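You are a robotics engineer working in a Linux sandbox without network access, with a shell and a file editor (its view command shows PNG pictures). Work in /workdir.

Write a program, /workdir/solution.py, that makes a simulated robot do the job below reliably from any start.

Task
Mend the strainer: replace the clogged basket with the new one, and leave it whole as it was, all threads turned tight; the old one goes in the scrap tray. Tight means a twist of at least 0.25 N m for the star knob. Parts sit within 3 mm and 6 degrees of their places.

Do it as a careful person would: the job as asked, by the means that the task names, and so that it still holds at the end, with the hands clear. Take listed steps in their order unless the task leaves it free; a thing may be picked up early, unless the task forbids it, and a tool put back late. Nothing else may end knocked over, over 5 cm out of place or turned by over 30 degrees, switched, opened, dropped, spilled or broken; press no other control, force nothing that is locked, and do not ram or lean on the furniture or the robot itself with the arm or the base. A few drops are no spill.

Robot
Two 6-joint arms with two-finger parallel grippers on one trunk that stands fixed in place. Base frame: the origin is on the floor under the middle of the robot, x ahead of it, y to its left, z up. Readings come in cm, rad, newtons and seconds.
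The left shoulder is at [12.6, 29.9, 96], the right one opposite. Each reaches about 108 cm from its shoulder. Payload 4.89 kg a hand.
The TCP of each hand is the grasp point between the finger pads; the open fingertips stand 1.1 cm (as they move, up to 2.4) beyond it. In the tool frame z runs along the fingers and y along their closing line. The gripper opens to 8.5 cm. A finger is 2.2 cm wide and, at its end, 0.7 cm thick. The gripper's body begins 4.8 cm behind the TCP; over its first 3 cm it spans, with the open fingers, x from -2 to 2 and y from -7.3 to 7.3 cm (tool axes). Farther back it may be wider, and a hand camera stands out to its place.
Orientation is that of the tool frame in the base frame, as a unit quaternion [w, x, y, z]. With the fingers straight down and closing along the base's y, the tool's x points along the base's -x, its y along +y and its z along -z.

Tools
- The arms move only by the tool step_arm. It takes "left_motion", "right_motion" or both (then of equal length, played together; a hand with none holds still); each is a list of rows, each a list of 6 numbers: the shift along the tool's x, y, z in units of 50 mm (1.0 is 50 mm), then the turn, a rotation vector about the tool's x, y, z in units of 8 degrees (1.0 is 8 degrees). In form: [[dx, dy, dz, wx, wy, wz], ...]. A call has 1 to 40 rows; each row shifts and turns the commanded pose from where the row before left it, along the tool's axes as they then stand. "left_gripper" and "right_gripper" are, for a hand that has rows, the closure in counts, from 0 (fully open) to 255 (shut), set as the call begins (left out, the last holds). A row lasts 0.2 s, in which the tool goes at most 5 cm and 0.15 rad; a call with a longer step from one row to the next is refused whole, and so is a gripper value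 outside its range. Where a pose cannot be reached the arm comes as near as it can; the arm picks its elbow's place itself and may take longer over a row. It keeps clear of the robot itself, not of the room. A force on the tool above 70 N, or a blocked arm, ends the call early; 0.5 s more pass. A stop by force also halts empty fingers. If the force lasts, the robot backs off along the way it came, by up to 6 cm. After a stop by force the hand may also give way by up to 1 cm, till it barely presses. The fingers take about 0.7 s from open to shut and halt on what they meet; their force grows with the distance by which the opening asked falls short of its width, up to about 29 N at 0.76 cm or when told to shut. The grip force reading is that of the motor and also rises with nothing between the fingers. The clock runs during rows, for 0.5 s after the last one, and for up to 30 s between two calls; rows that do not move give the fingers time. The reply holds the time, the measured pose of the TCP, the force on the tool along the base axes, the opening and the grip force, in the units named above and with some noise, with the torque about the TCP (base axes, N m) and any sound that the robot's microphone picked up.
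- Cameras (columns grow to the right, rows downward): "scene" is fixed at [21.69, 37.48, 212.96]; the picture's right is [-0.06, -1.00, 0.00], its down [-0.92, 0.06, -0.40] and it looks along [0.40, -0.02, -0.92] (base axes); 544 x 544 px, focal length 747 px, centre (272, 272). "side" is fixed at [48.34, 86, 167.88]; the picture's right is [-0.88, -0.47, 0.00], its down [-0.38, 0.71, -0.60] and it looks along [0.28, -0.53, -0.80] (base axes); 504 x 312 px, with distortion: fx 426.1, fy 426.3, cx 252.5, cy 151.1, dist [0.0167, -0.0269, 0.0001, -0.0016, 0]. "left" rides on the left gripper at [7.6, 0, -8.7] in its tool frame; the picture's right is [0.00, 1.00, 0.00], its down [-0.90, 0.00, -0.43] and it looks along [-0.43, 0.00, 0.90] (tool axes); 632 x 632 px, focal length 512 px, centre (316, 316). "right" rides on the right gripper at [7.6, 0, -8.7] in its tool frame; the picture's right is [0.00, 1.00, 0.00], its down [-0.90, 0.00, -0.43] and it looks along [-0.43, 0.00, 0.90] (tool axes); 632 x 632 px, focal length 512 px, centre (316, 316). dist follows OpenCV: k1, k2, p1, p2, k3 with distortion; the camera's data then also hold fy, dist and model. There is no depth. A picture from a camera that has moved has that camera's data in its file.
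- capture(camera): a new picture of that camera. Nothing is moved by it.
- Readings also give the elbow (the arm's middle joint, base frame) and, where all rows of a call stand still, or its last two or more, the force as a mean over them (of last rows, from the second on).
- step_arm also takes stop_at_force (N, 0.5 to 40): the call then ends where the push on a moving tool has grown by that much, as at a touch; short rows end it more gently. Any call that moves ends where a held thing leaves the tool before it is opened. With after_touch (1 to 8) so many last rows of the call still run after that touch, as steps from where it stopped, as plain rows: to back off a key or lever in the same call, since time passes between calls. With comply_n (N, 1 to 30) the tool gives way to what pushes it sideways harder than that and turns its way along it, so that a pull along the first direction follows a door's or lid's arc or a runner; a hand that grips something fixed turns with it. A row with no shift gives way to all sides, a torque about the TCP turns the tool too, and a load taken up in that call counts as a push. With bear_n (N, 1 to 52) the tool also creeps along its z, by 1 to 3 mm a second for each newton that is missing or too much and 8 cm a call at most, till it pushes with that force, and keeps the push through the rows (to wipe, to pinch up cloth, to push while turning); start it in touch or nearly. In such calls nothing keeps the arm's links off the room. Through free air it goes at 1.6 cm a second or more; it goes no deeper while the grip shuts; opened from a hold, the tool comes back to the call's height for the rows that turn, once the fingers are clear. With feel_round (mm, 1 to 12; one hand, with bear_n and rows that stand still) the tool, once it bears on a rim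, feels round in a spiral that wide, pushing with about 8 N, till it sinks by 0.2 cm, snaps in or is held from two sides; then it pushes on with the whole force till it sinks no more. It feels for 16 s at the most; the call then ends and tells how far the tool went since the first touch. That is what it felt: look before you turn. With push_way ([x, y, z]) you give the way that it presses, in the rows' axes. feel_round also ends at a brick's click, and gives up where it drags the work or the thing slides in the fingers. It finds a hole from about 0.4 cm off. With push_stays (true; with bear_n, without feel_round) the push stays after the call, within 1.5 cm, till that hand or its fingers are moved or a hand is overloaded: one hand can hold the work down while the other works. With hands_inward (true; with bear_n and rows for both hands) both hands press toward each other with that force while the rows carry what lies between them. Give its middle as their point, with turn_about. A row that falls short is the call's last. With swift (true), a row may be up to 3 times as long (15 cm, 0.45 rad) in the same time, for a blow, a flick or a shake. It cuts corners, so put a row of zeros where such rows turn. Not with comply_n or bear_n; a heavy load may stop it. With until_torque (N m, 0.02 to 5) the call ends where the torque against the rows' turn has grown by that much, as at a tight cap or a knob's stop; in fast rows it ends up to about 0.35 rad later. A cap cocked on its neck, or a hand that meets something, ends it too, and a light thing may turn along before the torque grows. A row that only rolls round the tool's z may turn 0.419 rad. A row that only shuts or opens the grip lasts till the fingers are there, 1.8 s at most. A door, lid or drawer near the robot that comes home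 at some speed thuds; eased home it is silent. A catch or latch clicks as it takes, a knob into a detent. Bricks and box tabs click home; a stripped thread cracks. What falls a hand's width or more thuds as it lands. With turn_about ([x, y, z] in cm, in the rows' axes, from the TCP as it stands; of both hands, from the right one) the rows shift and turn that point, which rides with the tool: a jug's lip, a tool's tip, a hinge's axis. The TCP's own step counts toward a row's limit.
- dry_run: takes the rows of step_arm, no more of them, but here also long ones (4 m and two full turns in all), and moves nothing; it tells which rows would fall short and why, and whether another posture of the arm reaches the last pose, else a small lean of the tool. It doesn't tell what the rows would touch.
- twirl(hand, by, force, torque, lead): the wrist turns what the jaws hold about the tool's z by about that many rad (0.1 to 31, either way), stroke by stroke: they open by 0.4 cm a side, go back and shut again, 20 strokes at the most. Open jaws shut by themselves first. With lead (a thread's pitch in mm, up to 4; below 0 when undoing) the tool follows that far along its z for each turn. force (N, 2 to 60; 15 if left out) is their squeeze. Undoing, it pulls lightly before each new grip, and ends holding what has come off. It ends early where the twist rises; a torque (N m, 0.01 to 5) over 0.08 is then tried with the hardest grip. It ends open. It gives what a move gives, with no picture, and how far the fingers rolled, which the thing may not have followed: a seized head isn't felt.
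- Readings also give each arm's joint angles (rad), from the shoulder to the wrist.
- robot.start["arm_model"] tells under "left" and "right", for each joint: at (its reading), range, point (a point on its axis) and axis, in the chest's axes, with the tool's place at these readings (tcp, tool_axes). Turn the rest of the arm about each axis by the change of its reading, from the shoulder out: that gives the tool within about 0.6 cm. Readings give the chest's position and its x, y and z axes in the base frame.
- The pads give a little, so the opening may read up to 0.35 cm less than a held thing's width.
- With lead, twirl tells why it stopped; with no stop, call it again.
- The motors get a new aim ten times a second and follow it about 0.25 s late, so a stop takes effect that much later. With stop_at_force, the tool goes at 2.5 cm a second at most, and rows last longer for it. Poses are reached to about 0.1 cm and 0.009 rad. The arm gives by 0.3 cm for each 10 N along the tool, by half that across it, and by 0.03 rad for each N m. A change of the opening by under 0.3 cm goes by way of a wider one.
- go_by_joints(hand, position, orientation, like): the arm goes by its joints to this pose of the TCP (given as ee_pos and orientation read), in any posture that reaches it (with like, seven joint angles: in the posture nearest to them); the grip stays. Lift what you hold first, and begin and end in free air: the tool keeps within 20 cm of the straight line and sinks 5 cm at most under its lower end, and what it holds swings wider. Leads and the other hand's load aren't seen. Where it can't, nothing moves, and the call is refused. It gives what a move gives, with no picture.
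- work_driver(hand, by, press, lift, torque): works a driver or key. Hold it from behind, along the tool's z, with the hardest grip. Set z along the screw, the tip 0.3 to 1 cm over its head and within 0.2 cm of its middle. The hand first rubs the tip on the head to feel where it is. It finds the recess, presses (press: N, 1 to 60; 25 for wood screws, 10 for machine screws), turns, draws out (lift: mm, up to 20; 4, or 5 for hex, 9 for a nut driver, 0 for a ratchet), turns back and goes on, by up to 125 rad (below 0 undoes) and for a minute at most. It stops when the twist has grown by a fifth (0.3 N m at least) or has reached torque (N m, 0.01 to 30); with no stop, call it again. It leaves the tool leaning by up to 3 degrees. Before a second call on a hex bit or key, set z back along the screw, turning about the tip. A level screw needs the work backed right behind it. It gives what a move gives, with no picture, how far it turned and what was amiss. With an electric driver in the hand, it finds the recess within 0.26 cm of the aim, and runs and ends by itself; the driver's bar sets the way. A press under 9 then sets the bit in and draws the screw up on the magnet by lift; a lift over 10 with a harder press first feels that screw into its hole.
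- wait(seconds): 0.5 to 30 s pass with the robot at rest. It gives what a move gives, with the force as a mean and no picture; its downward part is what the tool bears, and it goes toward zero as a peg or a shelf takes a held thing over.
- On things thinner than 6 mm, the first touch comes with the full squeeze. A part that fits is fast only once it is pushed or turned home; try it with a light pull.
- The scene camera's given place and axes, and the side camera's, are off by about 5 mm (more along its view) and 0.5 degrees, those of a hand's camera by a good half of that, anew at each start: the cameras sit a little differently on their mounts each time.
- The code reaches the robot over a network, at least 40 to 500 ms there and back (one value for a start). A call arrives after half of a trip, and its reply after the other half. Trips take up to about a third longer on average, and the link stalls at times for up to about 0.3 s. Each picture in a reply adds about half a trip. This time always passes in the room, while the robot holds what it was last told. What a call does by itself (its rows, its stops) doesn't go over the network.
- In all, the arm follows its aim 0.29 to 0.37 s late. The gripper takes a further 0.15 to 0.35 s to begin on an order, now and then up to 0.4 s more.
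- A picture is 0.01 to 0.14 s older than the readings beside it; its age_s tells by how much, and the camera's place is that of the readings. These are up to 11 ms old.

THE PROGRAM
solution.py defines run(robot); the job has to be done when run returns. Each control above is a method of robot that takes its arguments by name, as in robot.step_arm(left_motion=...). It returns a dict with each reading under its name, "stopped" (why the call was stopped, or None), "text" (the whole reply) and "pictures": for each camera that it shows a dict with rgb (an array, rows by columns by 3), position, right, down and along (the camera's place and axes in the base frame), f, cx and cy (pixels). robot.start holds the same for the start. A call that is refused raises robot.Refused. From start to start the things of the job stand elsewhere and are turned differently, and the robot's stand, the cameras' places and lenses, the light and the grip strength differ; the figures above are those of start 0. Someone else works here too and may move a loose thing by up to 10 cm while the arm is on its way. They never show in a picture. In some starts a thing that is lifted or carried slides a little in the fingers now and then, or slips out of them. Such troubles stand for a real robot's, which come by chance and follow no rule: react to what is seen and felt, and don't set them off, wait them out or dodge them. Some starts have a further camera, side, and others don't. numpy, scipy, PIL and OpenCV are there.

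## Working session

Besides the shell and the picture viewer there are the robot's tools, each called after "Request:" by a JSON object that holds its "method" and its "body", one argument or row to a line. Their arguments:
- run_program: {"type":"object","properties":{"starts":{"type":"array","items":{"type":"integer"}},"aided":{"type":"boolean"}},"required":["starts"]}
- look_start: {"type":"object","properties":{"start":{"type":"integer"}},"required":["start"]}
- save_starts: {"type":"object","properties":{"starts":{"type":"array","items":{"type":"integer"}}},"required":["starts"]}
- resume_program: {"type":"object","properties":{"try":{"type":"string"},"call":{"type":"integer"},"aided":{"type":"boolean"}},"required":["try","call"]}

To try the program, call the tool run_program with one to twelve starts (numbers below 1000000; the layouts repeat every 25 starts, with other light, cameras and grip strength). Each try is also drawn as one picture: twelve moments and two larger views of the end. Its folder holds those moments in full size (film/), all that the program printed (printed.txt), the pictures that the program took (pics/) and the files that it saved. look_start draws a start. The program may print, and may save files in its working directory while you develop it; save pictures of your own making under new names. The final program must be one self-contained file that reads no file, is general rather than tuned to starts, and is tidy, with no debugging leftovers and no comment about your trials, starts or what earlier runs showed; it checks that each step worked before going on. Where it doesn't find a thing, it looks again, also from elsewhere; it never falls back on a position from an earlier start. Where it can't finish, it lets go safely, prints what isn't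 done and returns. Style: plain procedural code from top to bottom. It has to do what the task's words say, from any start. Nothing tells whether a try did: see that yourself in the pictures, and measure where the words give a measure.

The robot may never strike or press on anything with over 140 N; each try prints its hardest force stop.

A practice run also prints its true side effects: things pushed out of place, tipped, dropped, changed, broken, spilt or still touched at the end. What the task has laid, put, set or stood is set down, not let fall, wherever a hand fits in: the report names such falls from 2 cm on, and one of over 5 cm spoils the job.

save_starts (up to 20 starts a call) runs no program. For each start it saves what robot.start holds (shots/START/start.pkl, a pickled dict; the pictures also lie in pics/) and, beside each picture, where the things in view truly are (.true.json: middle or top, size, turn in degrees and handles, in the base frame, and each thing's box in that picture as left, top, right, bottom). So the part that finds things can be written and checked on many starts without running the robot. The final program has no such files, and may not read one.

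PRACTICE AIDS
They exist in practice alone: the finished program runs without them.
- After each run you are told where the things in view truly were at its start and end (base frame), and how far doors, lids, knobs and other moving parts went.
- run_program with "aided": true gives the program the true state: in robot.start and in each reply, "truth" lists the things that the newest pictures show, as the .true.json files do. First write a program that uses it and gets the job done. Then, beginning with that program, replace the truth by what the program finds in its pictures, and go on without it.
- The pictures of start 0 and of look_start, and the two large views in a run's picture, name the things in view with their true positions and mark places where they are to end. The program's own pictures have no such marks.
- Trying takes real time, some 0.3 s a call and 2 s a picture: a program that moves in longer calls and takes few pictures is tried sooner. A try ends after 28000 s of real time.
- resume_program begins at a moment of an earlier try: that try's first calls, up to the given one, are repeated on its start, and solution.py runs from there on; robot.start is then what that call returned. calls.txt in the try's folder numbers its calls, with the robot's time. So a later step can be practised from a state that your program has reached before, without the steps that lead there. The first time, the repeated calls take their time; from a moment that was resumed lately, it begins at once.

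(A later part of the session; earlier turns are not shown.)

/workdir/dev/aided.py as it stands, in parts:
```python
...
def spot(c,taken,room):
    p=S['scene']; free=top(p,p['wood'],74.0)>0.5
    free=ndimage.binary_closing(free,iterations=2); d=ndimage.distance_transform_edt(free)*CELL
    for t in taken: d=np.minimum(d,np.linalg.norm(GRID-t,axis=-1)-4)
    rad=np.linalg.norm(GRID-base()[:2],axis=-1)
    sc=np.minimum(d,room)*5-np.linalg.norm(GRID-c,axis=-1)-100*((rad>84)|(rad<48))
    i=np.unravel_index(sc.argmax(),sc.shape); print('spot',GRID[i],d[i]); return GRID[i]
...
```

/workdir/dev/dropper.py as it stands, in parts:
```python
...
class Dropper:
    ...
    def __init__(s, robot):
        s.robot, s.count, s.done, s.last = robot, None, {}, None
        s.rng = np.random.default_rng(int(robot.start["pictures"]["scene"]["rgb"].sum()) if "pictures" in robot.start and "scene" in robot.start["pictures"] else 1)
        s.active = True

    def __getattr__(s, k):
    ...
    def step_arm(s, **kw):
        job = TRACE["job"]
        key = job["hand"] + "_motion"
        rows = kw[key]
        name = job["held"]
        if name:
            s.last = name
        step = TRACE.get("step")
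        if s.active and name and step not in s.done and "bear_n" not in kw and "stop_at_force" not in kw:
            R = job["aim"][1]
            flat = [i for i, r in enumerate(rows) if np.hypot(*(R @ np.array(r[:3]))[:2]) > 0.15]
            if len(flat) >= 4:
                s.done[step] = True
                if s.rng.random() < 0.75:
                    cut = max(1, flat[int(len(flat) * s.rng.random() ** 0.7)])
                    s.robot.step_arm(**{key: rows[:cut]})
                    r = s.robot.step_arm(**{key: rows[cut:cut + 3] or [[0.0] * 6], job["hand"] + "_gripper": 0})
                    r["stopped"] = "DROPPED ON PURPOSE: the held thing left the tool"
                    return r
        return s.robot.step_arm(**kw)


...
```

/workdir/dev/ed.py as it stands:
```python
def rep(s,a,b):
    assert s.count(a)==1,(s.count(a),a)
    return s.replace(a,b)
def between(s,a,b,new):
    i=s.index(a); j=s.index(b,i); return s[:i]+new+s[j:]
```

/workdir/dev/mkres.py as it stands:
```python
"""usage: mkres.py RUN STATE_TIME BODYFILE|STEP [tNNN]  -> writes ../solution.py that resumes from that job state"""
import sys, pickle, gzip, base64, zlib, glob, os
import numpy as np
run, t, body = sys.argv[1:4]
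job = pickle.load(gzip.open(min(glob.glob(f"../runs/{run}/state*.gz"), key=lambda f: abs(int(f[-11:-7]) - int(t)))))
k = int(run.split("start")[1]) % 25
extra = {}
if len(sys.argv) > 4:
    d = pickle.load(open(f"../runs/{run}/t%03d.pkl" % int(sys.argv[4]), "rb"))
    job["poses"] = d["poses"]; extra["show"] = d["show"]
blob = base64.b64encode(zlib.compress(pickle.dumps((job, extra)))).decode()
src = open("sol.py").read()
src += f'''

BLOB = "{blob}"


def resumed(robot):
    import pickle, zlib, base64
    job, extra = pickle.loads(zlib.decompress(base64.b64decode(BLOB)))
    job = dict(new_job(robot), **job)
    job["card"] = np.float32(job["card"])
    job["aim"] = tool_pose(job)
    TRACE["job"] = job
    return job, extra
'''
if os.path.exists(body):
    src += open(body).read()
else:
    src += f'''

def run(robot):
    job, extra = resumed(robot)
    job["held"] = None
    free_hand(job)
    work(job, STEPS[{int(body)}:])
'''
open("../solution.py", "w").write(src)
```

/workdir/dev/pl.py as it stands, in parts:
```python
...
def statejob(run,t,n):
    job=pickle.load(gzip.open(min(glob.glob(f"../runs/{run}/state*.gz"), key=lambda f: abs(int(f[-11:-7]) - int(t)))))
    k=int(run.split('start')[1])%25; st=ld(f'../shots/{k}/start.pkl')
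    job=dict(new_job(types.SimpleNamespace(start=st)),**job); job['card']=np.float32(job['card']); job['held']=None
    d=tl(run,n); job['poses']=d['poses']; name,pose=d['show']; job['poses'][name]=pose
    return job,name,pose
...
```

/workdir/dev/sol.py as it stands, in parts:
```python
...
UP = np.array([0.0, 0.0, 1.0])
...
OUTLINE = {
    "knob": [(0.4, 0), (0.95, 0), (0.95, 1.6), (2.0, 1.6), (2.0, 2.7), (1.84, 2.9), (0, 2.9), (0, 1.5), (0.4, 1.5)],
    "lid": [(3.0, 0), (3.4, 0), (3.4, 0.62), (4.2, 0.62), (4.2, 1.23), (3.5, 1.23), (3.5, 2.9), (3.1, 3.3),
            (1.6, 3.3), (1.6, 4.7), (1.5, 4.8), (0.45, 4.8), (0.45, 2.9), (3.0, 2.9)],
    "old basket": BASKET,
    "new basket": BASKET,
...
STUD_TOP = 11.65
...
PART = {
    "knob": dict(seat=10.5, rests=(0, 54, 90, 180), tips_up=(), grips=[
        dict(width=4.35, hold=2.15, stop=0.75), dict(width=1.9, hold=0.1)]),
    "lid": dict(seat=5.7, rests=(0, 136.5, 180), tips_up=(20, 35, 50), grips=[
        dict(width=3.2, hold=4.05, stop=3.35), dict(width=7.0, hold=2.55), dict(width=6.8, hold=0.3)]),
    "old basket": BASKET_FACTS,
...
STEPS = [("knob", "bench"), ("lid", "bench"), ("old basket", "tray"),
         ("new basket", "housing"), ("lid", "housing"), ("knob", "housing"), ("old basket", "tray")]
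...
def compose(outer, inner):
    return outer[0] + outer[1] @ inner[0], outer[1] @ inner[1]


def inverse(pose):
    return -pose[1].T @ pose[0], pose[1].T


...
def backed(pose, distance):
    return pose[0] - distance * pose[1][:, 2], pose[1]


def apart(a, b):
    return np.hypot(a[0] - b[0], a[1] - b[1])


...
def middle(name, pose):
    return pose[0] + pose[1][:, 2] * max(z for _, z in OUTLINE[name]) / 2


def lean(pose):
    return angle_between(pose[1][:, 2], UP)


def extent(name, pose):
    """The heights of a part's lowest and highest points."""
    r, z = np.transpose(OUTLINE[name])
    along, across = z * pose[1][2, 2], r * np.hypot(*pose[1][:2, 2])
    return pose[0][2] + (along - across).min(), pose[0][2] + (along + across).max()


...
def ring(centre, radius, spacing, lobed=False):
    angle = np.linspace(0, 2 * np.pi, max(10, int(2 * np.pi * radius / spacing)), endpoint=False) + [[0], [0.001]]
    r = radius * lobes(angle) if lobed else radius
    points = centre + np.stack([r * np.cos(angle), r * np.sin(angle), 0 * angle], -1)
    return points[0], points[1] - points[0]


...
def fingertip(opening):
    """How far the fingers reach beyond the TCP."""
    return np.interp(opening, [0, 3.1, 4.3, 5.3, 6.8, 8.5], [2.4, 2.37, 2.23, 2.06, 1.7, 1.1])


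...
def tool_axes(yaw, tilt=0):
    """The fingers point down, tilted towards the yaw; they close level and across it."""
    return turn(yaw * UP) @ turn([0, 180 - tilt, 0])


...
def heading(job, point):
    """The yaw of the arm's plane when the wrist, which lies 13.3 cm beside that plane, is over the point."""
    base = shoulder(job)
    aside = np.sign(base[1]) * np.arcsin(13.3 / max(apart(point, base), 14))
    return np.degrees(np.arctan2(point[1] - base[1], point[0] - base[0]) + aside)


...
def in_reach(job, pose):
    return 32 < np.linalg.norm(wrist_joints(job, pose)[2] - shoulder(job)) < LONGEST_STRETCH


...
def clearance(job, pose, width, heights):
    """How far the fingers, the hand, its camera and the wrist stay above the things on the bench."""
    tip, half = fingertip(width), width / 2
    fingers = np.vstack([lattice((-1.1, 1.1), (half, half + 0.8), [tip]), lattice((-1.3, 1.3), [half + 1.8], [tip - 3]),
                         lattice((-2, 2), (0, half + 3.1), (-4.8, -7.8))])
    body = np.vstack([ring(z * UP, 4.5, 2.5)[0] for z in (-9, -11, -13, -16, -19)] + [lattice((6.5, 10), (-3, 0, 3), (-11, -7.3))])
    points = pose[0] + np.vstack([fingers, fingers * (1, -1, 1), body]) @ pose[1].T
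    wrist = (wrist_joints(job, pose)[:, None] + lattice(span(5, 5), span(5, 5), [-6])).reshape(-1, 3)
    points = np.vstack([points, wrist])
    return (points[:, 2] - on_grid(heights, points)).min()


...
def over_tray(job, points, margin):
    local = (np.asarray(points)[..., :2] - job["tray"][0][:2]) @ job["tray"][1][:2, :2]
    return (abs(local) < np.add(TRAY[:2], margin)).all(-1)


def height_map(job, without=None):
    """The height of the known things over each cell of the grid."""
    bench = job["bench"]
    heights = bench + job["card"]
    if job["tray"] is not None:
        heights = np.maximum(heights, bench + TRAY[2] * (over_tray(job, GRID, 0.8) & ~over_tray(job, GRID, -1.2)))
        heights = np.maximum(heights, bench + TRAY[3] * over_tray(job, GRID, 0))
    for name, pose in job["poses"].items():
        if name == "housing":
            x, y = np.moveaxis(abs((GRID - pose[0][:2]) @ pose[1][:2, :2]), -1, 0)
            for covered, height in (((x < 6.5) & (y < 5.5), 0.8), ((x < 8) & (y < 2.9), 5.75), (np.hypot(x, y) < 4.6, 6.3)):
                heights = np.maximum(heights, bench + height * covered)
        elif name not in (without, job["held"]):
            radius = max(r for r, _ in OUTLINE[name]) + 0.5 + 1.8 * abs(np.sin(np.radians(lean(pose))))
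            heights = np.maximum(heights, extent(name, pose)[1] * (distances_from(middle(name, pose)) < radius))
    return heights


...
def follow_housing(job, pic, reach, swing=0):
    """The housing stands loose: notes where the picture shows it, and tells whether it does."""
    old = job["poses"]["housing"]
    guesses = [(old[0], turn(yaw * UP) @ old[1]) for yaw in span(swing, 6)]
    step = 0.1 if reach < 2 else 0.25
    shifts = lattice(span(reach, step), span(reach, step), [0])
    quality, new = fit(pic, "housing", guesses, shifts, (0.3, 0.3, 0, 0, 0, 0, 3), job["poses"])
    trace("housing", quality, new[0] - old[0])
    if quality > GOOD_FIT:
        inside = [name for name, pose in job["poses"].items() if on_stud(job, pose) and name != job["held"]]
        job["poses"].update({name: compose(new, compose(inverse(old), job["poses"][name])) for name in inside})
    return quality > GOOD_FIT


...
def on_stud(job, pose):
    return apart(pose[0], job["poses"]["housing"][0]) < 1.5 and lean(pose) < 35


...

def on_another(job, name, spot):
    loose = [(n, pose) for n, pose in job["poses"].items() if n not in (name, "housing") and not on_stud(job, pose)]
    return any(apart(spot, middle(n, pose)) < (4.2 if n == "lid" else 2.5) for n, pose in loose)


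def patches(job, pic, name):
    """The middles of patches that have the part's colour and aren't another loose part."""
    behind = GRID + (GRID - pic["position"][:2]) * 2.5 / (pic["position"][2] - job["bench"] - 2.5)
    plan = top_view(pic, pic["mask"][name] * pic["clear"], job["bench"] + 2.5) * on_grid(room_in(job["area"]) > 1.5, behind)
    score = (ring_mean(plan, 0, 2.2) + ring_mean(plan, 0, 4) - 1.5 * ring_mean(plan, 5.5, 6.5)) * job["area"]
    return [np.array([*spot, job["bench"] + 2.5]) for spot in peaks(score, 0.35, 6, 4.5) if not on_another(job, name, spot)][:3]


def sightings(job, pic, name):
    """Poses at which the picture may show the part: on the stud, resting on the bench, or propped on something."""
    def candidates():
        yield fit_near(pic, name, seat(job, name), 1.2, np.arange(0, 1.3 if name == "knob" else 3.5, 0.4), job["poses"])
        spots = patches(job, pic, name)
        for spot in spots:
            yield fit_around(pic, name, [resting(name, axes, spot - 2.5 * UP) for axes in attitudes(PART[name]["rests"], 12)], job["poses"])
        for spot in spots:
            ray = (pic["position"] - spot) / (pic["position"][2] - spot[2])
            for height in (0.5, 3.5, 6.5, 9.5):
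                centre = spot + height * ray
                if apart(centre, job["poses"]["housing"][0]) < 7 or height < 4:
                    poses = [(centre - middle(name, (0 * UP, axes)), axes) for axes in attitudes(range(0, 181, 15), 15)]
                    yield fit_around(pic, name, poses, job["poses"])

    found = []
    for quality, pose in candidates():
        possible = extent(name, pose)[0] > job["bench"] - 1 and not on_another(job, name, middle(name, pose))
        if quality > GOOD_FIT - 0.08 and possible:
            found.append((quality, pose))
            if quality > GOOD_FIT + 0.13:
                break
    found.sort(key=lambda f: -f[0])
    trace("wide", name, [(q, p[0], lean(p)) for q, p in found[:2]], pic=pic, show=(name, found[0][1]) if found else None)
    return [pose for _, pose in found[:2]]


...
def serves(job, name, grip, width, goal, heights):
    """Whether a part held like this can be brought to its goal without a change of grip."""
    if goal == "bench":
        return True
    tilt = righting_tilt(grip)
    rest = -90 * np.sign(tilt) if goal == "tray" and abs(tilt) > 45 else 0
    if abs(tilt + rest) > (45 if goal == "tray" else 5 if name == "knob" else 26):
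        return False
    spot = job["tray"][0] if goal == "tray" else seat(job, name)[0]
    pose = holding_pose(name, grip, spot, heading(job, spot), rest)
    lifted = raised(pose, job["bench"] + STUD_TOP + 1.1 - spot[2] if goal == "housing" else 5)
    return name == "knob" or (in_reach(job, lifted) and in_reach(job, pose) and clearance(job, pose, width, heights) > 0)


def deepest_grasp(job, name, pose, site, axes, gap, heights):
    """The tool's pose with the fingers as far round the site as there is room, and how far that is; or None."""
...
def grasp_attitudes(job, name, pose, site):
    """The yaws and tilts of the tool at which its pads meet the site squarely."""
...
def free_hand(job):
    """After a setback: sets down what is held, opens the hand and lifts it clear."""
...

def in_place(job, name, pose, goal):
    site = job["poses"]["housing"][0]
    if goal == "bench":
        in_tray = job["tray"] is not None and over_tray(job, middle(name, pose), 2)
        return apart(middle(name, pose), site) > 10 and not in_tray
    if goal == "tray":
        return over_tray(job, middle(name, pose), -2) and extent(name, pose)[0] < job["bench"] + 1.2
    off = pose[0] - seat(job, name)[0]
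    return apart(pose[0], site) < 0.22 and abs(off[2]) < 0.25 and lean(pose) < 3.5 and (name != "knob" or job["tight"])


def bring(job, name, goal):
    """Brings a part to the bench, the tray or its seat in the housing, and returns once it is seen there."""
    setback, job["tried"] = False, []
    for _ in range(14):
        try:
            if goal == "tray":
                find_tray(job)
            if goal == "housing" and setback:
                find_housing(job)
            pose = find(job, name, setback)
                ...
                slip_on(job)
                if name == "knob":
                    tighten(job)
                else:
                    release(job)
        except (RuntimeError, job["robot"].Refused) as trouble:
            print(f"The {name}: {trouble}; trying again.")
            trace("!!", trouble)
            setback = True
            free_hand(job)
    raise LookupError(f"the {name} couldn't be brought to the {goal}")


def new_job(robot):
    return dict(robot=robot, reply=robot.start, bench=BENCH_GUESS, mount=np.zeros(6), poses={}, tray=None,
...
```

View /tmp/v/a.png

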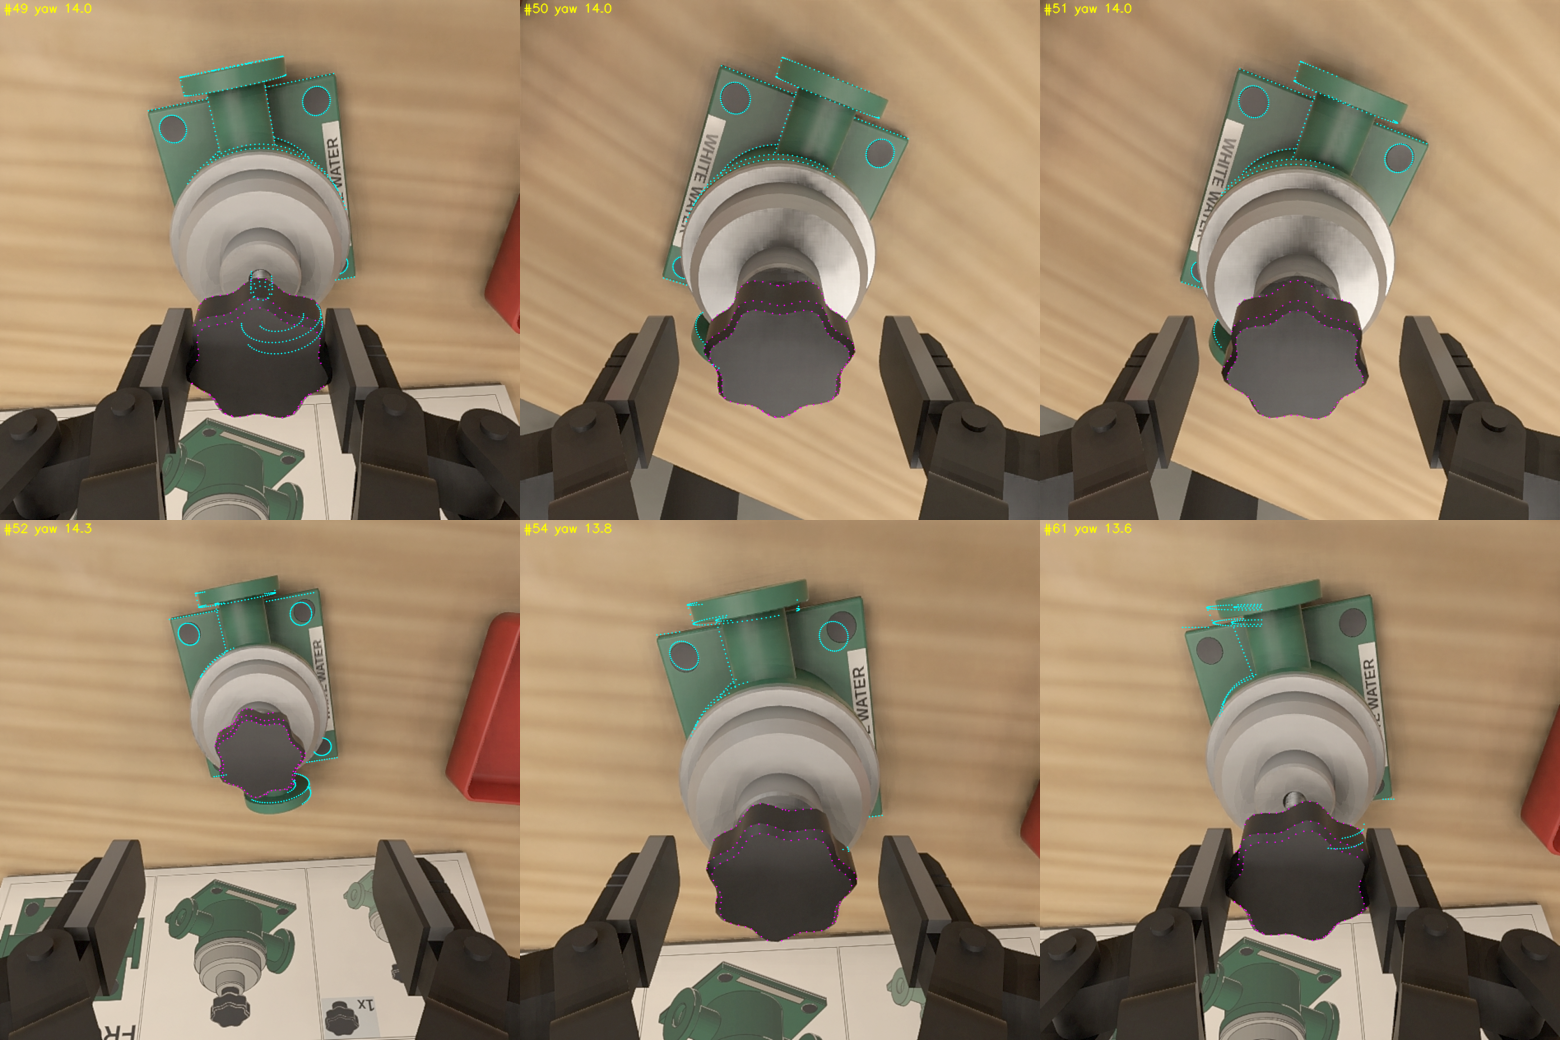

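```bash
cd /workdir/dev; python - <<'E'
from ed import *
s=open('part2.py').read()
s=rep(s,'''        inside = [name for name, pose in job["poses"].items() if on_stud(job, pose) and name != job["held"]]
        job["poses"].update({name: compose(new, compose(inverse(old), job["poses"][name])) for name in inside})
''','''        inside = [name for name, pose in job["poses"].items() if on_stud(job, pose) and name != job["held"]]
        job["poses"].update({name: compose(new, compose(inverse(old), job["poses"][name])) for name in inside}, housing=new)
''')
open('part2.py','w').write(s)
E
cat part1.py part2.py trace.py > sol.py
cat > mkres2.py <<'E'
"""usage: mkres2.py RUN TIME STEP -> builds solution.py for resuming at the setback logged at TIME, prints the call number"""
import sys, subprocess
run,t,step=sys.argv[1:4]
calls=[l.split() for l in open(f'../runs/{run}/calls.txt')]
c=min(calls,key=lambda c:abs(float(c[1])-float(t))); print('call',c, 'next',calls[int(c[0]):int(c[0])+2])
subprocess.run(['python','mkres.py',run,t,step])
E
grep -n "slip\|!!" ../runs/016_start4021/trace.txt | head -12; python mkres2.py 016_start4021 498 4
```

```text
28:  285 slip lid [78.95 21.78 92.69] 8.51 DROPPED ON PURPOSE: the held thing left the tool
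29:  285 !! it slipped out of the fingers
42:  326 slip old basket [76.43 55.73 94.22] 8.50 DROPPED ON PURPOSE: the held thing left the tool
43:  326 !! it slipped out of the fingers
60:  382 !! it has moved
68:  420 slip new basket [86.94 26.61 94.12] 8.52 DROPPED ON PURPOSE: the held thing left the tool
69:  420 !! it slipped out of the fingers
94:  498 slip lid [87.42 32.36 93.13] 8.52 DROPPED ON PURPOSE: the held thing left the tool
95:  498 !! it slipped out of the fingers
103:  520 !! it has moved
109:  543 !! it has moved
114:  563 !! it has moved
call ['166', '498.1', 's', 'step_arm'] next [['167', '500.2', 's', 'wait'], ['168', '501.1', 's', 'step_arm']]
```

Request:
{"method": "resume_program", "body": {
  "try": "016_start4021",
  "call": 166,
  "aided": true
}}

```text
start 4021: the program ran to its end; ended at 891 s after 120 calls; force stops 0; side effects: ps basket old was dropped, not set down; picture: runs/021_start4021/film.png
truly, at the start (base frame, cm): strainer housing middle [87.0, 32.4, 79.8], turned -83.0 degrees; basket middle [80.5, -0.2, 77.4], turned 67.0 degrees; strainer lid middle [87.0, 32.4, 82.1], turned -83.0 degrees; star knob middle [87.0, 32.4, 86.0], turned -83.0 degrees; scrap top [76.4, 55.7, 74.4], turned -77.0 degrees; scrap tray middle [76.4, 55.7, 76.0], turned -77.0 degrees
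truly, at the end (base frame, cm): strainer housing middle [87.0, 32.4, 79.8], turned -83.0 degrees; basket middle [87.0, 32.5, 78.7], turned 93.0 degrees; strainer lid middle [86.9, 32.5, 82.1], turned -128.0 degrees; star knob middle [87.0, 32.4, 86.0], turned -141.0 degrees; clogged basket middle [76.4, 55.8, 77.8], turned -68.0 degrees; scrap top [76.4, 55.7, 74.4], turned -77.0 degrees
The strainer is mended.
```

```bash
cd /workdir/dev; grep -v " housing 0" ../runs/021_start4021/trace.txt | cut -c1-130 | head -40; python mkres2.py 016_start4013 528 4
```

```text
  503 == lid housing
  505 near lid 0.18 [86.14 31.19 86.44] 0.23 #1
  508 wide lid ((0.69 [78.90 23.72 78.79] 179.07) (0.38 [85.89 32.76 80.02] 1.61)) #2
  512 near lid 0.62 [78.93 23.69 78.59] 178.21 #3
  512 grasp lid [78.94 23.69 79.86] tilt 0.00 width 6.80 8.50
  515 near lid 0.56 [78.93 23.70 78.64] 178.48 #4
  518 near lid 0.45 [78.92 23.70 78.70] 178.95 #5
  528 set lid [75.50 17.00 73.99] rest 136.50 tilt 44.53
  533 held lid 0.47 [76.06 18.41 87.56] 136.07 [-0.02 -0.03 1.47] #6
  540 down -0.20
  549 near lid 0.25 [72.65 18.07 78.28] 136.40 #7
  552 wide lid ((0.61 [72.51 17.83 78.22] 136.81)) #8
  554 near lid 0.57 [72.49 17.86 78.26] 136.70 #9
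  554 grasp lid [71.97 18.49 79.26] tilt 40.00 width 6.80 8.50
  560 near lid 0.59 [72.41 17.90 78.44] 134.62 #10
  563 near lid 0.51 [72.44 17.88 78.38] 133.58 #11
  571 set lid [75.50 17.00 73.99] rest 136.50 tilt 49.56
  578 held lid 0.52 [75.93 18.53 87.57] 135.84 [0.15 -0.01 1.34] #12
  585 down -0.18
  594 near lid 0.50 [76.00 18.73 78.27] 134.47 #13
  594 grasp lid [75.61 16.42 76.85] tilt 55.00 width 7.00 8.50
  601 near lid 0.54 [76.01 18.78 78.39] 134.10 #14
  604 near lid 0.38 [76.01 18.75 78.39] 133.82 #15
  612 set lid [75.50 17.00 73.99] rest -35 tilt 43.99
  618 held lid 0.44 [74.13 17.22 85.25] 35.46 [2.53 0.02 1.24] #16
  625 down -0.10
  633 near lid 0.76 [72.16 19.15 73.95] 0.03 #17
  633 grasp lid [72.16 19.15 79.80] tilt 0.00 width 3.20 5.20
  638 near lid 0.74 [72.14 19.15 73.96] 0.12 #18
  642 near lid 0.75 [72.15 19.16 73.95] 0.04 #19
  653 held lid 0.76 [87.18 32.39 86.79] 0.29 [-0.01 0.01 5.78] #20
  658 held lid 0.77 [87.10 32.33 83.33] 0.12 [-0.03 -0.02 5.82] #21
  660 lined [-0.03 -0.03 0.01]
  665 touch -0.00 [-0.05 0.03 -3.64] (-0.30 -0.40 0.90)
  670 near lid 0.75 [86.99 32.47 79.72] 0.06 #22
  670 == knob housing
  674 near knob 0.75 [70.72 30.13 74.07] 0.08 #23
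  674 grasp knob [70.72 30.14 77.20] tilt 0.00 width 4.35 6.35
  676 near knob 0.75 [70.71 30.15 74.03] 0.21 #24
  680 near knob 0.72 [70.71 30.16 74.01] 0.16 #25
call ['172', '527.6', 's', 'capture'] next [['173', '531.4', 's', 'step_arm'], ['174', '531.5', 's', 'capture']]
```

Request:
{"method": "resume_program", "body": {
  "try": "016_start4013",
  "call": 172,
  "aided": true
}}

```text
start 4013: the program ran to its end; ended at 935 s after 119 calls; force stops 0; side effects: none; picture: runs/022_start4013/film.png
truly, at the start (base frame, cm): strainer housing middle [86.9, 24.3, 79.8], turned -89.0 degrees; basket middle [77.6, -0.7, 77.4], turned -96.0 degrees; strainer lid middle [86.9, 24.3, 82.1], turned -89.0 degrees; star knob middle [86.9, 24.3, 86.0], turned -89.0 degrees; scrap top [83.0, 45.2, 74.4], turned -107.0 degrees; scrap tray middle [83.0, 45.2, 76.0], turned -107.0 degrees
truly, at the end (base frame, cm): strainer housing middle [87.1, 24.6, 79.8], turned -90.0 degrees; basket middle [87.1, 24.8, 78.7], turned -156.0 degrees; strainer lid middle [87.1, 24.6, 82.1], turned -33.0 degrees; star knob middle [87.1, 24.6, 86.0], turned -82.0 degrees; clogged basket middle [83.1, 45.1, 77.8], turned -121.0 degrees; scrap top [83.0, 45.2, 74.4], turned -107.0 degrees
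The lid: it has moved; trying again.
The strainer is mended.
```

```bash
cd /workdir/dev; grep -v " housing 0" ../runs/022_start4013/trace.txt | cut -c1-130 | head -44;  grep  " housing 0" ../runs/022_start4013/trace.txt | cut -c1-130 | head -20; python mkres2.py 016_start4009 384 2
```

```text
  533 == lid housing
  536 near lid 0.25 [75.09 19.39 78.30] 135.21 #1
  541 wide lid ((0.61 [76.17 19.23 78.30] 133.93) (0.35 [86.06 24.40 80.05] 1.77)) #2
  545 near lid 0.54 [76.12 19.22 78.32] 133.94 #3
  545 grasp lid [73.95 18.74 77.01] tilt 40.00 width 7.00 7.80
  550 near lid 0.78 [76.06 19.25 78.41] 134.16 #4
  553 near lid 0.55 [76.07 19.26 78.42] 134.19 #5
  562 set lid [73.00 12.50 74.01] rest 35 tilt 59.04
  568 held lid 0.73 [73.87 13.39 84.86] 34.98 [-2.59 0.05 0.45] #6
  574 down 0.39
  583 near lid 0.71 [73.51 12.92 73.94] 0.41 #7
  583 grasp lid [73.48 12.93 79.81] tilt 0.00 width 3.20 5.20
  586 near lid 0.18 [77.05 11.80 73.91] 1.63 #8
  586 !! it has moved
  598 wide lid ((0.72 [79.03 10.94 73.84] 0.72)) #9
  602 near lid 0.72 [78.87 11.00 74.10] 0.35 #10
  602 grasp lid [78.84 11.00 79.97] tilt 0.00 width 3.20 5.20
  605 near lid 0.70 [78.90 10.96 73.98] 0.21 #11
  609 near lid 0.77 [78.90 11.01 73.97] 0.07 #12
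  618 held lid 0.76 [87.14 24.71 86.76] 0.23 [0.02 0.06 5.85] #13
  623 held lid 0.77 [87.12 24.60 83.39] 0.34 [0.05 0.08 5.86] #14
  626 lined [-0.00 0.03 0.07]
  631 touch 0.03 [-0.06 0.03 -3.60] (0.30 0.10 -0.10)
  636 near lid 0.76 [87.10 24.62 79.74] 0.07 #15
  636 == knob housing
  640 near knob 0.32 [70.85 24.55 73.98] 0.26 #16
  643 wide knob ((0.46 [69.93 25.51 75.67] 28.74) (0.43 [81.80 22.98 87.01] 134.62)) #17
  660 near knob 0.37 [70.22 25.51 74.87] 29.03 #18
  663 near knob 0.31 [82.50 24.16 87.88] 135.06 #19
  667 wide knob ((0.76 [70.36 25.54 74.62] 52.43)) #20
  672 near knob 0.77 [70.35 25.48 74.65] 52.24 #21
  672 grasp knob [72.05 23.87 77.08] tilt 30.00 width 4.35 6.35
  677 near knob 0.76 [70.34 25.50 74.70] 52.24 #22
  680 near knob 0.77 [70.32 25.49 74.74] 52.31 #23
  689 set knob [70.75 24.50 74.01] rest 0 tilt 22.28
  693 held knob 0.74 [70.78 24.38 83.00] 0.39 [0.78 0.03 3.19] #24
  700 down -0.02
  708 near knob 0.76 [70.70 24.44 74.07] 0.20 #25
  708 grasp knob [70.69 24.44 77.20] tilt 0.00 width 4.35 6.35
  711 near knob 0.76 [70.68 24.46 74.07] 0.12 #26
  714 near knob 0.73 [70.63 24.46 74.01] 0.25 #27
  726 held knob 0.68 [87.25 24.58 86.75] 0.31 [-0.05 0.08 3.17] #28
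  732 lined [-0.00 0.03 0.01]
  734 touch -0.03 [-0.05 0.00 -1.17] (0.20 -0.70 0.40)
  539 housing 0.82 [0.04 0.04 0.00]
  596 housing 0.82 [0.24 0.20 0.00]
  618 housing 0.73 [0.00 -0.02 0.00]
  623 housing 0.80 [-0.04 -0.00 0.00]
  636 housing 0.82 [0.03 0.01 0.00]
  726 housing 0.82 [-0.01 -0.00 0.00]
  810 housing 0.81 [0.03 0.01 0.00]
  881 housing 0.80 [-0.02 0.01 0.00]
  924 housing 0.84 [-0.03 0.03 0.00]
call ['81', '384.4', 's', 'step_arm'] next [['82', '386.8', 's', 'wait'], ['83', '388.0', 's', 'step_arm']]
```

Request:
{"method": "resume_program", "body": {
  "try": "016_start4009",
  "call": 81,
  "aided": true
}}

```text
start 4009: the program ran to its end; ended at 966 s after 170 calls; force stops 0; side effects: none; picture: runs/023_start4009/film.png
truly, at the start (base frame, cm): strainer housing middle [80.1, -31.0, 79.8], turned -157.0 degrees; basket middle [63.4, -36.1, 77.4], turned -106.0 degrees; strainer lid middle [80.1, -31.0, 82.1], turned -157.0 degrees; star knob middle [80.1, -31.0, 86.0], turned -157.0 degrees; scrap top [94.3, -14.4, 74.4], turned -169.0 degrees
truly, at the end (base frame, cm): strainer housing middle [80.1, -31.0, 79.8], turned -157.0 degrees; basket middle [80.2, -31.0, 78.7], turned -100.0 degrees; strainer lid middle [80.2, -31.1, 82.1], turned -155.0 degrees; star knob middle [80.1, -31.0, 86.0], turned -171.0 degrees; clogged basket middle [94.4, -14.2, 77.0], turned -21.0 degrees; scrap top [94.3, -14.4, 74.4], turned -169.0 degrees
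The old basket: the fingers met something; trying again.
The strainer is mended.
```

```bash
cd /workdir/dev; grep -v " housing 0" ../runs/023_start4009/trace.txt | cut -c1-130 | head -46 | grep -v " near \| ends"; tail -22 ../runs/023_start4009/trace.txt | cut -c1-130
```

```text
  390 == old basket tray
  398 wide old basket ((0.56 [84.37 -21.43 76.70] 89.73)) #2
  404 grasp old basket [83.69 -18.10 76.70] tilt 0.00 width 6.90 8.50
  427 set old basket [59.00 -50.25 74.06] rest 0 tilt 0.00
  434 held old basket 0.22 [58.51 -53.77 83.96] 89.00 [-1.00 -3.42 1.67] #6
  442 down -0.09
  458 grasp old basket [60.40 -45.57 77.91] tilt 45.00 width 5.40 7.40
  472 !! the fingers met something
  489 wide old basket ((0.59 [57.66 -52.41 76.47] 87.58)) #9
  495 grasp old basket [59.47 -47.88 76.75] tilt 15.00 width 5.40 7.40
  513 set old basket [94.44 -14.34 74.46] rest 90 tilt 15.68
  520 held old basket 0.54 [95.61 -11.00 86.00] 89.91 [-4.83 -0.06 1.54] #13
  528 down -0.06
  542 == new basket housing
  548 grasp new basket [63.33 -36.37 81.30] tilt 0.00 width 5.40 7.40
  571 held new basket 0.64 [80.27 -31.23 86.81] 0.12 [-0.10 -0.07 7.37] #18
  580 held new basket 0.68 [80.34 -31.00 76.88] 0.11 [-0.04 -0.06 7.34] #19
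  584 lined [0.03 0.01 0.02]
  588 touch 0.01 [-0.01 0.03 -1.48] (0.20 0.10 1.10)
  593 == lid housing
  598 grasp lid [76.98 -17.55 79.91] tilt 0.00 width 3.20 5.20
  618 held lid 0.69 [80.23 -31.06 86.83] 0.22 [0.03 -0.01 5.80] #24
  623 held lid 0.70 [80.22 -31.07 83.39] 0.31 [0.07 -0.01 5.81] #25
  626 lined [0.01 0.03 -0.02]
  631 touch 0.01 [0.07 -0.04 -3.62] (0.30 0.30 -0.60)
  734 near knob 0.74 [72.46 -48.72 74.11] 0.07 #35
  734 grasp knob [72.46 -48.72 77.23] tilt 0.00 width 4.35 6.35
  738 near knob 0.73 [72.46 -48.72 74.06] 0.24 #36
  742 near knob 0.70 [72.43 -48.74 74.06] 0.22 #37
  754 held knob 0.62 [80.29 -31.00 86.65] 0.59 [0.03 -0.01 3.05] #38
  754 housing 0.74 [-0.00 0.02 0.00]
  759 lined [-0.03 0.02 0.02]
  762 touch -0.01 [-0.04 0.02 -1.16] (0.70 0.00 -0.10)
  767 started [80.11 -31.11 88.36] (-7.30 0.40 4.30)
  768 pulled True 11.25
  836 twirl [80.14 -31.01 88.13] None (fingers rolled: 16.057 strokes: 6)
  836 near knob 0.72 [80.25 -31.05 85.00] 0.22 #39
  836 housing 0.73 [0.02 -0.01 0.00]
  906 twirl [80.09 -31.05 87.96] None (fingers rolled: 15.708 strokes: 6)
  906 near knob 0.71 [80.23 -31.06 84.66] 0.19 #40
  906 housing 0.74 [-0.02 -0.01 0.00]
  946 twirl [80.14 -31.01 87.83] the twist at the wrist rose to the torque asked for (strokes: 4 stopped: the twist at the wrist r
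  950 near knob 0.69 [80.22 -31.05 84.65] 0.56 #41
  950 housing 0.76 [0.01 -0.00 0.00]
  950 == old basket tray
  958 ends (0.62 0.51)
  958 near old basket 0.63 [95.64 -11.03 76.95] 89.59 #42
```

```bash
cd /workdir/dev; python - <<'E'
from ed import *
s=open('part2.py').read()
s=rep(s,'ring(z * UP, 4.5, 2.5)[0]','ring(z * UP, 5.2, 2)[0]')
s=rep(s,'''            for covered, height in (((x < 6.5) & (y < 5.5), 0.8), ((x < 8) & (y < 2.9), 5.75), (np.hypot(x, y) < 4.6, 6.3)):
''','''            for covered, height in (((x < 6.5) & (y < 5.5), 0.8), ((x < 8) & (y < 2.9), 5.75),
                                    (np.hypot(x, y) < 4.6, 6.3), (np.hypot(x, y) < 1.3, STUD_TOP)):
''')
open('part2.py','w').write(s)
E
cat part1.py part2.py trace.py > sol.py; python mkres2.py 016_start4010 439 3; (python tst3.py | grep "^   " | cut -c1-200 > /tmp/tst3.out) &
```

```text
call ['109', '438.7', 's', 'step_arm'] next [['110', '441.1', 's', 'wait'], ['111', '442.5', 's', 'step_arm']]
```

Request:
{"method": "resume_program", "body": {
  "try": "016_start4010",
  "call": 109,
  "aided": true
}}

```text
start 4010: the program ran to its end; ended at 858 s after 194 calls; force stops 0; side effects: ps basket old was dropped, not set down; picture: runs/024_start4010/film.png
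truly, at the start (base frame, cm): strainer housing middle [88.8, 22.7, 79.8], turned -107.0 degrees; basket middle [84.3, 5.1, 77.4], turned 53.0 degrees; strainer lid middle [88.8, 22.7, 82.1], turned -107.0 degrees; star knob middle [88.8, 22.7, 86.0], turned -107.0 degrees; scrap top [74.4, 51.9, 74.4], turned -97.0 degrees
truly, at the end (base frame, cm): strainer housing middle [88.8, 22.7, 79.8], turned -107.0 degrees; basket middle [88.8, 22.7, 78.7], turned -16.0 degrees; strainer lid middle [74.5, 25.2, 76.8], turned 147.0 degrees; star knob middle [68.1, 33.2, 75.4], turned -77.0 degrees; clogged basket middle [74.8, 52.1, 77.8], turned -80.0 degrees; scrap top [74.4, 51.9, 74.4], turned -97.0 degrees
The new basket: it has moved; trying again.
The lid: the hand can't get round it; trying again.
The lid: the hand can't get round it; trying again.
The lid: the hand can't get round it; trying again.
The lid: the hand can't get round it; trying again.
The lid: the hand can't get round it; trying again.
The lid: the hand can't get round it; trying again.
The lid: the hand can't get round it; trying again.
The lid: the hand can't get round it; trying again.
The lid: the hand can't get round it; trying again.
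The lid: the hand can't get round it; trying again.
The lid: the hand can't get round it; trying again.
The lid: the hand can't get round it; trying again.
The lid: the hand can't get round it; trying again.
The lid: the hand can't get round it; trying again.
Stopped: the lid couldn't be brought to the housing. Not done: lid to the housing, knob to the housing, old basket to the tray.
```

```bash
cd /workdir/dev; cat /tmp/tst3.out | awk '{print}' | cut -c1-150 | sort | uniq -c | sort -rn | head -20; grep -v " housing 0" ../runs/024_start4010/trace.txt | cut -c1-130 | head -50
```

```text
      6       kno z3.12 t0 y0 | lid z5.86 t0 y0 | old z7.34 t0 y0 | new z7.34 t0 y0 | lid z5.86 t0 y0 | kno z3.12 t0 y0
      3       kno z3.12 t0 y0 | lid z5.86 t0 y0 | old z7.34 t0 y0 | new z7.34 t0 y-0 | lid z5.86 t0 y0 | kno z3.12 t0 y0
      2       kno z3.12 t0 y0 | lid z5.86 t0 y0 | old z7.34 t0 y0 | new z7.34 t0 y0 | lid z5.86 t0 y0 | kno z3.12 t0 y-0
      1       kno z3.12 t0 y0 | lid z5.94 t5 y0 | old z7.42 t5 y0 | new z7.42 t5 y0 | lid z5.95 t5 y0 | kno z3.12 t0 y0
      1       kno z3.12 t0 y0 | lid z5.86 t0 y0 | old z7.42 t5 y0 | new z7.34 t0 y0 | lid z5.86 t0 y0 | kno z3.12 t0 y0
      1       kno z3.12 t0 y0 | lid z5.86 t0 y0 | old z7.34 t0 y0 | new z7.56 t15 y0 | lid z5.86 t0 y0 | kno z3.12 t0 y0
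      1       kno z3.12 t0 y0 | lid z5.86 t0 y0 | old z7.34 t0 y0 | new z7.50 t10 y0 | lid z5.86 t0 y0 | kno z3.12 t0 y0
      1       kno z3.12 t0 y0 | lid z5.86 t0 y0 | old z7.34 t0 y0 | new z7.50 t10 y-0 | lid z5.86 t0 y0 | kno z3.12 t0 y-0
      1       kno z3.12 t0 y0 | lid z5.86 t0 y0 | old z7.34 t0 y0 | new z7.42 t5 y0 | lid z5.86 t0 y0 | kno z3.12 t0 y0
      1       kno z3.12 t0 y0 | lid z5.86 t0 y0 | old z7.34 t0 y0 | new z7.34 t0 y0 | lid z5.86 t0 y-0 | kno z3.12 t0 y0
      1       kno z3.12 t0 y0 | lid z5.86 t0 y0 | old z7.34 t0 y0 | new z7.34 t0 y0 | lid z5.86 t0 y-0 | kno z3.12 t0 y-0
      1       kno z3.12 t0 y0 | lid z5.86 t0 y0 | old z7.34 t0 y0 | new z5.00 t35 y0 VIA | new z7.34 t0 y0 | lid z5.86 t0 y-0 | kno z3.12 t0 y0
      1       kno z3.12 t0 y-0 | lid z5.86 t0 y-0 | old z7.57 t15 y-0 | new z7.34 t0 y0 | lid z5.86 t0 y0 | kno z3.12 t0 y0
      1       kno z3.12 t0 y-0 | lid z5.86 t0 y-0 | old z7.43 t5 y-0 | new z7.50 t10 y-0 | lid z5.86 t0 y0 | kno z3.12 t0 y0
      1       kno z3.12 t0 y-0 | lid z5.86 t0 y-0 | old z7.34 t0 y-0 | new z7.34 t0 y0 | lid z5.86 t0 y0 | kno z3.12 t0 y0
      1       kno z3.12 t0 y-0 | lid z5.86 t0 y-0 | old z7.34 t0 y-0 | new z7.34 t0 y0 | lid z5.86 t0 y-0 | kno z3.12 t0 y0
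      1       kno z3.12 t0 y-0 | lid z5.86 t0 y-0 | old z7.34 t0 y-0 | new z5.00 t30 y-0 VIA | new z7.34 t0 y-0 | lid z5.86 t0 y0 | kno z3.12 t0 y0
  445 == new basket housing
  447 near new basket 0.02 [85.15 11.84 86.09] 1.07 #1
  453 wide new basket () #2
  465 wide new basket ((0.54 [82.88 19.51 77.90] 97.12) (0.36 [89.55 18.00 76.59] 88.07)) #3
  477 ends (0.05 0.08)
  477 near new basket 0.00 [91.74 21.15 76.65] 81.76 #4
  480 ends (0.14 0.14)
  480 near new basket 0.14 [82.40 21.14 76.45] 91.37 #5
  485 wide new basket ((0.74 [75.98 -13.09 76.43] 89.02)) #6
  490 ends (0.65 0.51)
  490 near new basket 0.66 [75.97 -12.87 76.47] 89.42 #7
  490 grasp new basket [77.96 -8.28 76.52] tilt 55.00 width 5.40 7.40
  506 near new basket 0.63 [75.95 -12.86 76.47] 88.91 #8
  510 near new basket 0.62 [76.06 -12.88 76.41] 89.07 #9
  520 set new basket [69.75 8.75 73.98] rest 0 tilt 34.00
  527 held new basket 0.66 [69.53 8.69 82.97] 0.97 [3.01 -0.06 3.99] #10
  535 down -0.06
  544 near new basket 0.73 [69.80 8.74 73.93] 0.46 #11
  544 grasp new basket [69.77 8.78 81.28] tilt 0.00 width 5.40 7.40
  549 near new basket 0.10 [72.83 7.06 74.01] 0.28 #12
  549 !! it has moved
  563 wide new basket ((0.76 [77.99 6.21 73.83] 0.81)) #13
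  568 near new basket 0.71 [77.83 6.28 73.92] 0.54 #14
  568 grasp new basket [77.79 6.32 81.27] tilt 0.00 width 5.40 7.40
  573 near new basket 0.70 [77.77 6.31 73.98] 0.70 #15
  577 near new basket 0.67 [77.80 6.30 73.98] 0.84 #16
  590 held new basket 0.69 [88.67 22.50 86.69] 0.21 [-0.05 -0.10 7.50] #17
  598 held new basket 0.72 [88.82 22.67 76.89] 0.42 [-0.01 -0.11 7.48] #18
  602 lined [-0.03 -0.03 -0.07]
  606 touch -0.03 [0.01 -0.04 -1.52] (-0.40 0.20 -0.40)
  612 near new basket 0.76 [88.70 22.63 75.35] 0.32 #19
  612 == lid housing
  616 near lid 0.55 [76.06 25.53 78.36] 135.26 #20
  616 !! the hand can't get round it
  629 wide lid ((0.61 [76.14 25.49 78.25] 134.98) (0.41 [88.17 22.64 79.64] 1.37)) #21
  634 near lid 0.54 [76.04 25.51 78.39] 135.17 #22
  634 !! the hand can't get round it
  646 wide lid ((0.60 [76.09 25.52 78.31] 135.00) (0.40 [88.16 22.69 79.62] 1.56)) #23
  651 near lid 0.53 [76.07 25.52 78.33] 135.22 #24
  651 !! the hand can't get round it
  663 wide lid ((0.61 [76.16 25.48 78.26] 135.06) (0.36 [88.01 22.69 79.98] 0.35)) #25
  668 near lid 0.53 [76.06 25.50 78.38] 135.24 #26
  668 !! the hand can't get round it
  680 wide lid ((0.61 [76.13 25.49 78.29] 135.07) (0.40 [88.23 22.64 79.61] 1.16)) #27
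  685 near lid 0.54 [76.06 25.51 78.34] 135.26 #28
  685 !! the hand can't get round it
  698 wide lid ((0.61 [76.14 25.49 78.29] 135.01) (0.37 [87.93 22.70 80.03] 0.78)) #29
  702 near lid 0.54 [76.03 25.50 78.41] 135.23 #30
  702 !! the hand can't get round it
  715 wide lid ((0.61 [76.13 25.49 78.25] 135.01) (0.35 [87.56 22.94 79.52] 2.38)) #31
```

```bash
cd /workdir/dev; cat > pl2.py <<'E'
from pl import *
for run,t,n in (('024_start4010',616,20),('016_start4013',528,40)):
    job,name,pose=statejob(run,t,n); H=height_map(job,name); ahead=heading(job,pose[0])
    print(run,name,pose[0].round(1),pose[1][:,2].round(2),'low',extent(name,pose)[0]-job['bench'],{k:v[0].round(1).tolist() for k,v in job['poses'].items()})
    for site in PART[name]['grips']:
        for sw,tilt in grasp_attitudes(job,name,pose,site):
            axes=tool_axes(ahead+sw,tilt)
            width, tip = site["width"], fingertip(site["width"])
            stops = [(width / 2 + 0.6, site["stop"])] if "stop" in site else []
            rings = [ring(z * UP, r, 0.2)[0] for r, z in OUTLINE[name] + stops]
            hold = pose[0] + site["hold"] * pose[1][:, 2]
            x, y, z = ((pose[0] + np.vstack(rings) @ pose[1].T - hold) @ axes).T
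            beside = (abs(x) < 1.15) & (abs(y) > width / 2 + 0.25)
            depth = min(tip, z[beside].min(initial=9) - 0.15, z[abs(x) < 2.2].min() + tip + 4.4)
            g=backed((hold, axes), tip - depth)
            if depth>0: print('  ',site['width'],round(sw),tilt,'depth %.2f'%depth,'room',[round(clearance(job,g,w,H),2) for w in (width,min(width+.8,8.5))],in_reach(job,g),in_reach(job,backed(g,4.5)),deepest_grasp(job,name,pose,site,axes,0.8,H) is not None)
E
python pl2.py
```

```text
024_start4010 lid [76.1 25.5 78.4] [-0.69 -0.16 -0.71] low -0.14823832659551783 {'housing': [88.7, 22.6, 74.0], 'knob': [71.8, 27.4, 74.1], 'lid': [76.1, 25.5, 78.4], 'old basket': [74.7, 52.0, 74.7], 'new basket': [88.7, 22.6, 75.4]}
   7.0 15 45 depth 1.63 room [np.float64(0.64), np.float64(-2.14)] True True False
   7.0 15 50 depth 1.63 room [np.float64(-0.4), np.float64(-2.12)] True True False
   7.0 15 55 depth 1.00 room [np.float64(-1.89), np.float64(-1.72)] True True False
   6.8 15 -50 depth 0.08 room [np.float64(-0.11), np.float64(-0.11)] False False False
   6.8 15 -45 depth 0.16 room [np.float64(0.73), np.float64(0.73)] False False True
   6.8 15 -40 depth 0.08 room [np.float64(1.65), np.float64(1.65)] True False False
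016_start4013 lid [76.1 19.3 78.3] [-0.7  -0.16 -0.7 ] low -0.20063116217338006 {'housing': [86.9, 24.4, 74.0], 'knob': [70.5, 24.5, 74.1], 'old basket': [83.0, 45.2, 74.4], 'new basket': [86.9, 24.5, 75.4], 'lid': [76.1, 19.3, 78.3]}
   7.0 20 40 depth 1.63 room [np.float64(-0.19), np.float64(0.03)] True True True
   7.0 20 45 depth 1.63 room [np.float64(-0.35), np.float64(-0.15)] True True True
   7.0 20 50 depth 1.63 room [np.float64(-0.52), np.float64(-0.41)] True True True
   7.0 20 55 depth 1.01 room [np.float64(-1.09), np.float64(-1.09)] True True False
   6.8 20 -55 depth 0.01 room [np.float64(-5.33), np.float64(-5.33)] False False False
   6.8 20 -50 depth 0.09 room [np.float64(-4.39), np.float64(-4.39)] False False False
   6.8 20 -45 depth 0.15 room [np.float64(-3.47), np.float64(-3.47)] False False False
   6.8 20 -40 depth 0.06 room [np.float64(-0.93), np.float64(-0.93)] True False False
```

```bash
cd /workdir/dev; python - <<'E'
from ed import *
s=open('part2.py').read()
s=rep(s,'''def on_another(job, name, spot):
    loose = [(n, pose) for n, pose in job["poses"].items() if n not in (name, "housing") and not on_stud(job, pose)]
    return any(apart(spot, middle(n, pose)) < (4.2 if n == "lid" else 2.5) for n, pose in loose)
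''','''def neighbours(job, name, spot, gap):
    """The other loose parts that come within that gap of the spot."""
    return [other for other, pose in job["poses"].items() if other != name and not on_stud(job, pose)
            and apart(spot, middle(other, pose)) < radius_of(other) + gap]
''')
s=rep(s,'''if not on_another(job, name, spot)][:3]''','''if not neighbours(job, name, spot, 0)][:3]''')
s=rep(s,'''and not on_another(job, name, middle(name, pose))''','''and not neighbours(job, name, middle(name, pose), 0)''')
s=rep(s,'''radius = max(r for r, _ in OUTLINE[name]) + 0.5''','''radius = radius_of(name) + 0.5''')
s=rep(s,'''    if goal == "bench":
        return True
    tilt''','''    if goal in ("bench", "side"):
        return True
    tilt''')
s=rep(s,'''def in_place(job, name, pose, goal):
    site = job["poses"]["housing"][0]
''','''def crowding(job, name):
    """The parts on the bench that lie close beside this one."""
    near = neighbours(job, name, middle(name, job["poses"][name]), radius_of(name) + 4.5)
    return [other for other in near if job["tray"] is None or not over_tray(job, job["poses"][other][0], 0)]


def in_place(job, name, pose, goal):
    site = job["poses"]["housing"][0]
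    if goal == "side":
        return not crowding(job, name)
''')
s=rep(s,'''    """Brings a part to the bench, the tray or its seat in the housing, and returns once it is seen there."""''',
'''    """Brings a part to the bench, the side, the tray or its seat in the housing; returns once it is seen there."""''')
s=rep(s,'''            setback = True
            free_hand(job)
''','''            setback = True
            free_hand(job)
            if "get round" in str(trouble) and goal != "side":
                for other in crowding(job, name):
                    bring(job, other, "side")
''')
open('part2.py','w').write(s)
s=open('part1.py').read()
s=rep(s,'''def lean(pose):''','''def radius_of(name):
    return max(r for r, _ in OUTLINE[name])


def lean(pose):''')
open('part1.py','w').write(s)
s=open('dropper.py').read()
s=between(s,'''        if s.active and name and step''','''        return s.robot.step_arm(**kw)''','''        if not name:
            s.count = 0
        elif step in s.plan and "bear_n" not in kw:
            left = s.plan[step] - s.count
            s.count += len(rows) + 2
            if left < len(rows):
                del s.plan[step]
                cut = max(left, 1)
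                r = s.robot.step_arm(**dict(kw, **{key: rows[:cut]}))
                if r["stopped"]:
                    return r
                r = s.robot.step_arm(**{key: rows[cut:cut + 3] or [[0.0] * 6], job["hand"] + "_gripper": 0})
                r["stopped"] = "DROPPED ON PURPOSE: the held thing left the tool"
                return r
''')
s=rep(s,'''        s.active = True
''','''        s.count = 0
        s.plan = {("==",) + STEPS[i]: int(s.rng.integers(6, 50 if i in (1, 2) else 36)) for i in s.rng.choice(6, 2, replace=False)}
''')
open('dropper.py','w').write(s)
E
cat part1.py part2.py trace.py > sol.py; python mkres2.py 016_start4010 439 3
```

```text
call ['109', '438.7', 's', 'step_arm'] next [['110', '441.1', 's', 'wait'], ['111', '442.5', 's', 'step_arm']]
```

Request:
{"method": "resume_program", "body": {
  "try": "016_start4010",
  "call": 109,
  "aided": true
}}

```text
start 4010: the program ran to its end; ended at 1029 s after 182 calls; force stops 0; side effects: ps basket old was dropped, not set down; picture: runs/025_start4010/film.png
truly, at the start (base frame, cm): strainer housing middle [88.8, 22.7, 79.8], turned -107.0 degrees; basket middle [84.3, 5.1, 77.4], turned 53.0 degrees; strainer lid middle [88.8, 22.7, 82.1], turned -107.0 degrees; star knob middle [88.8, 22.7, 86.0], turned -107.0 degrees; scrap top [74.4, 51.9, 74.4], turned -97.0 degrees
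truly, at the end (base frame, cm): strainer housing middle [88.7, 22.7, 79.8], turned -107.0 degrees; basket middle [88.7, 22.6, 78.7], turned -18.0 degrees; strainer lid middle [88.7, 22.7, 82.1], turned 48.0 degrees; star knob middle [88.7, 22.7, 86.0], turned -86.0 degrees; clogged basket middle [74.8, 52.1, 77.8], turned -80.0 degrees; scrap top [74.4, 51.9, 74.4], turned -97.0 degrees
The new basket: it has moved; trying again.
The lid: the hand can't get round it; trying again.
The strainer is mended.
```

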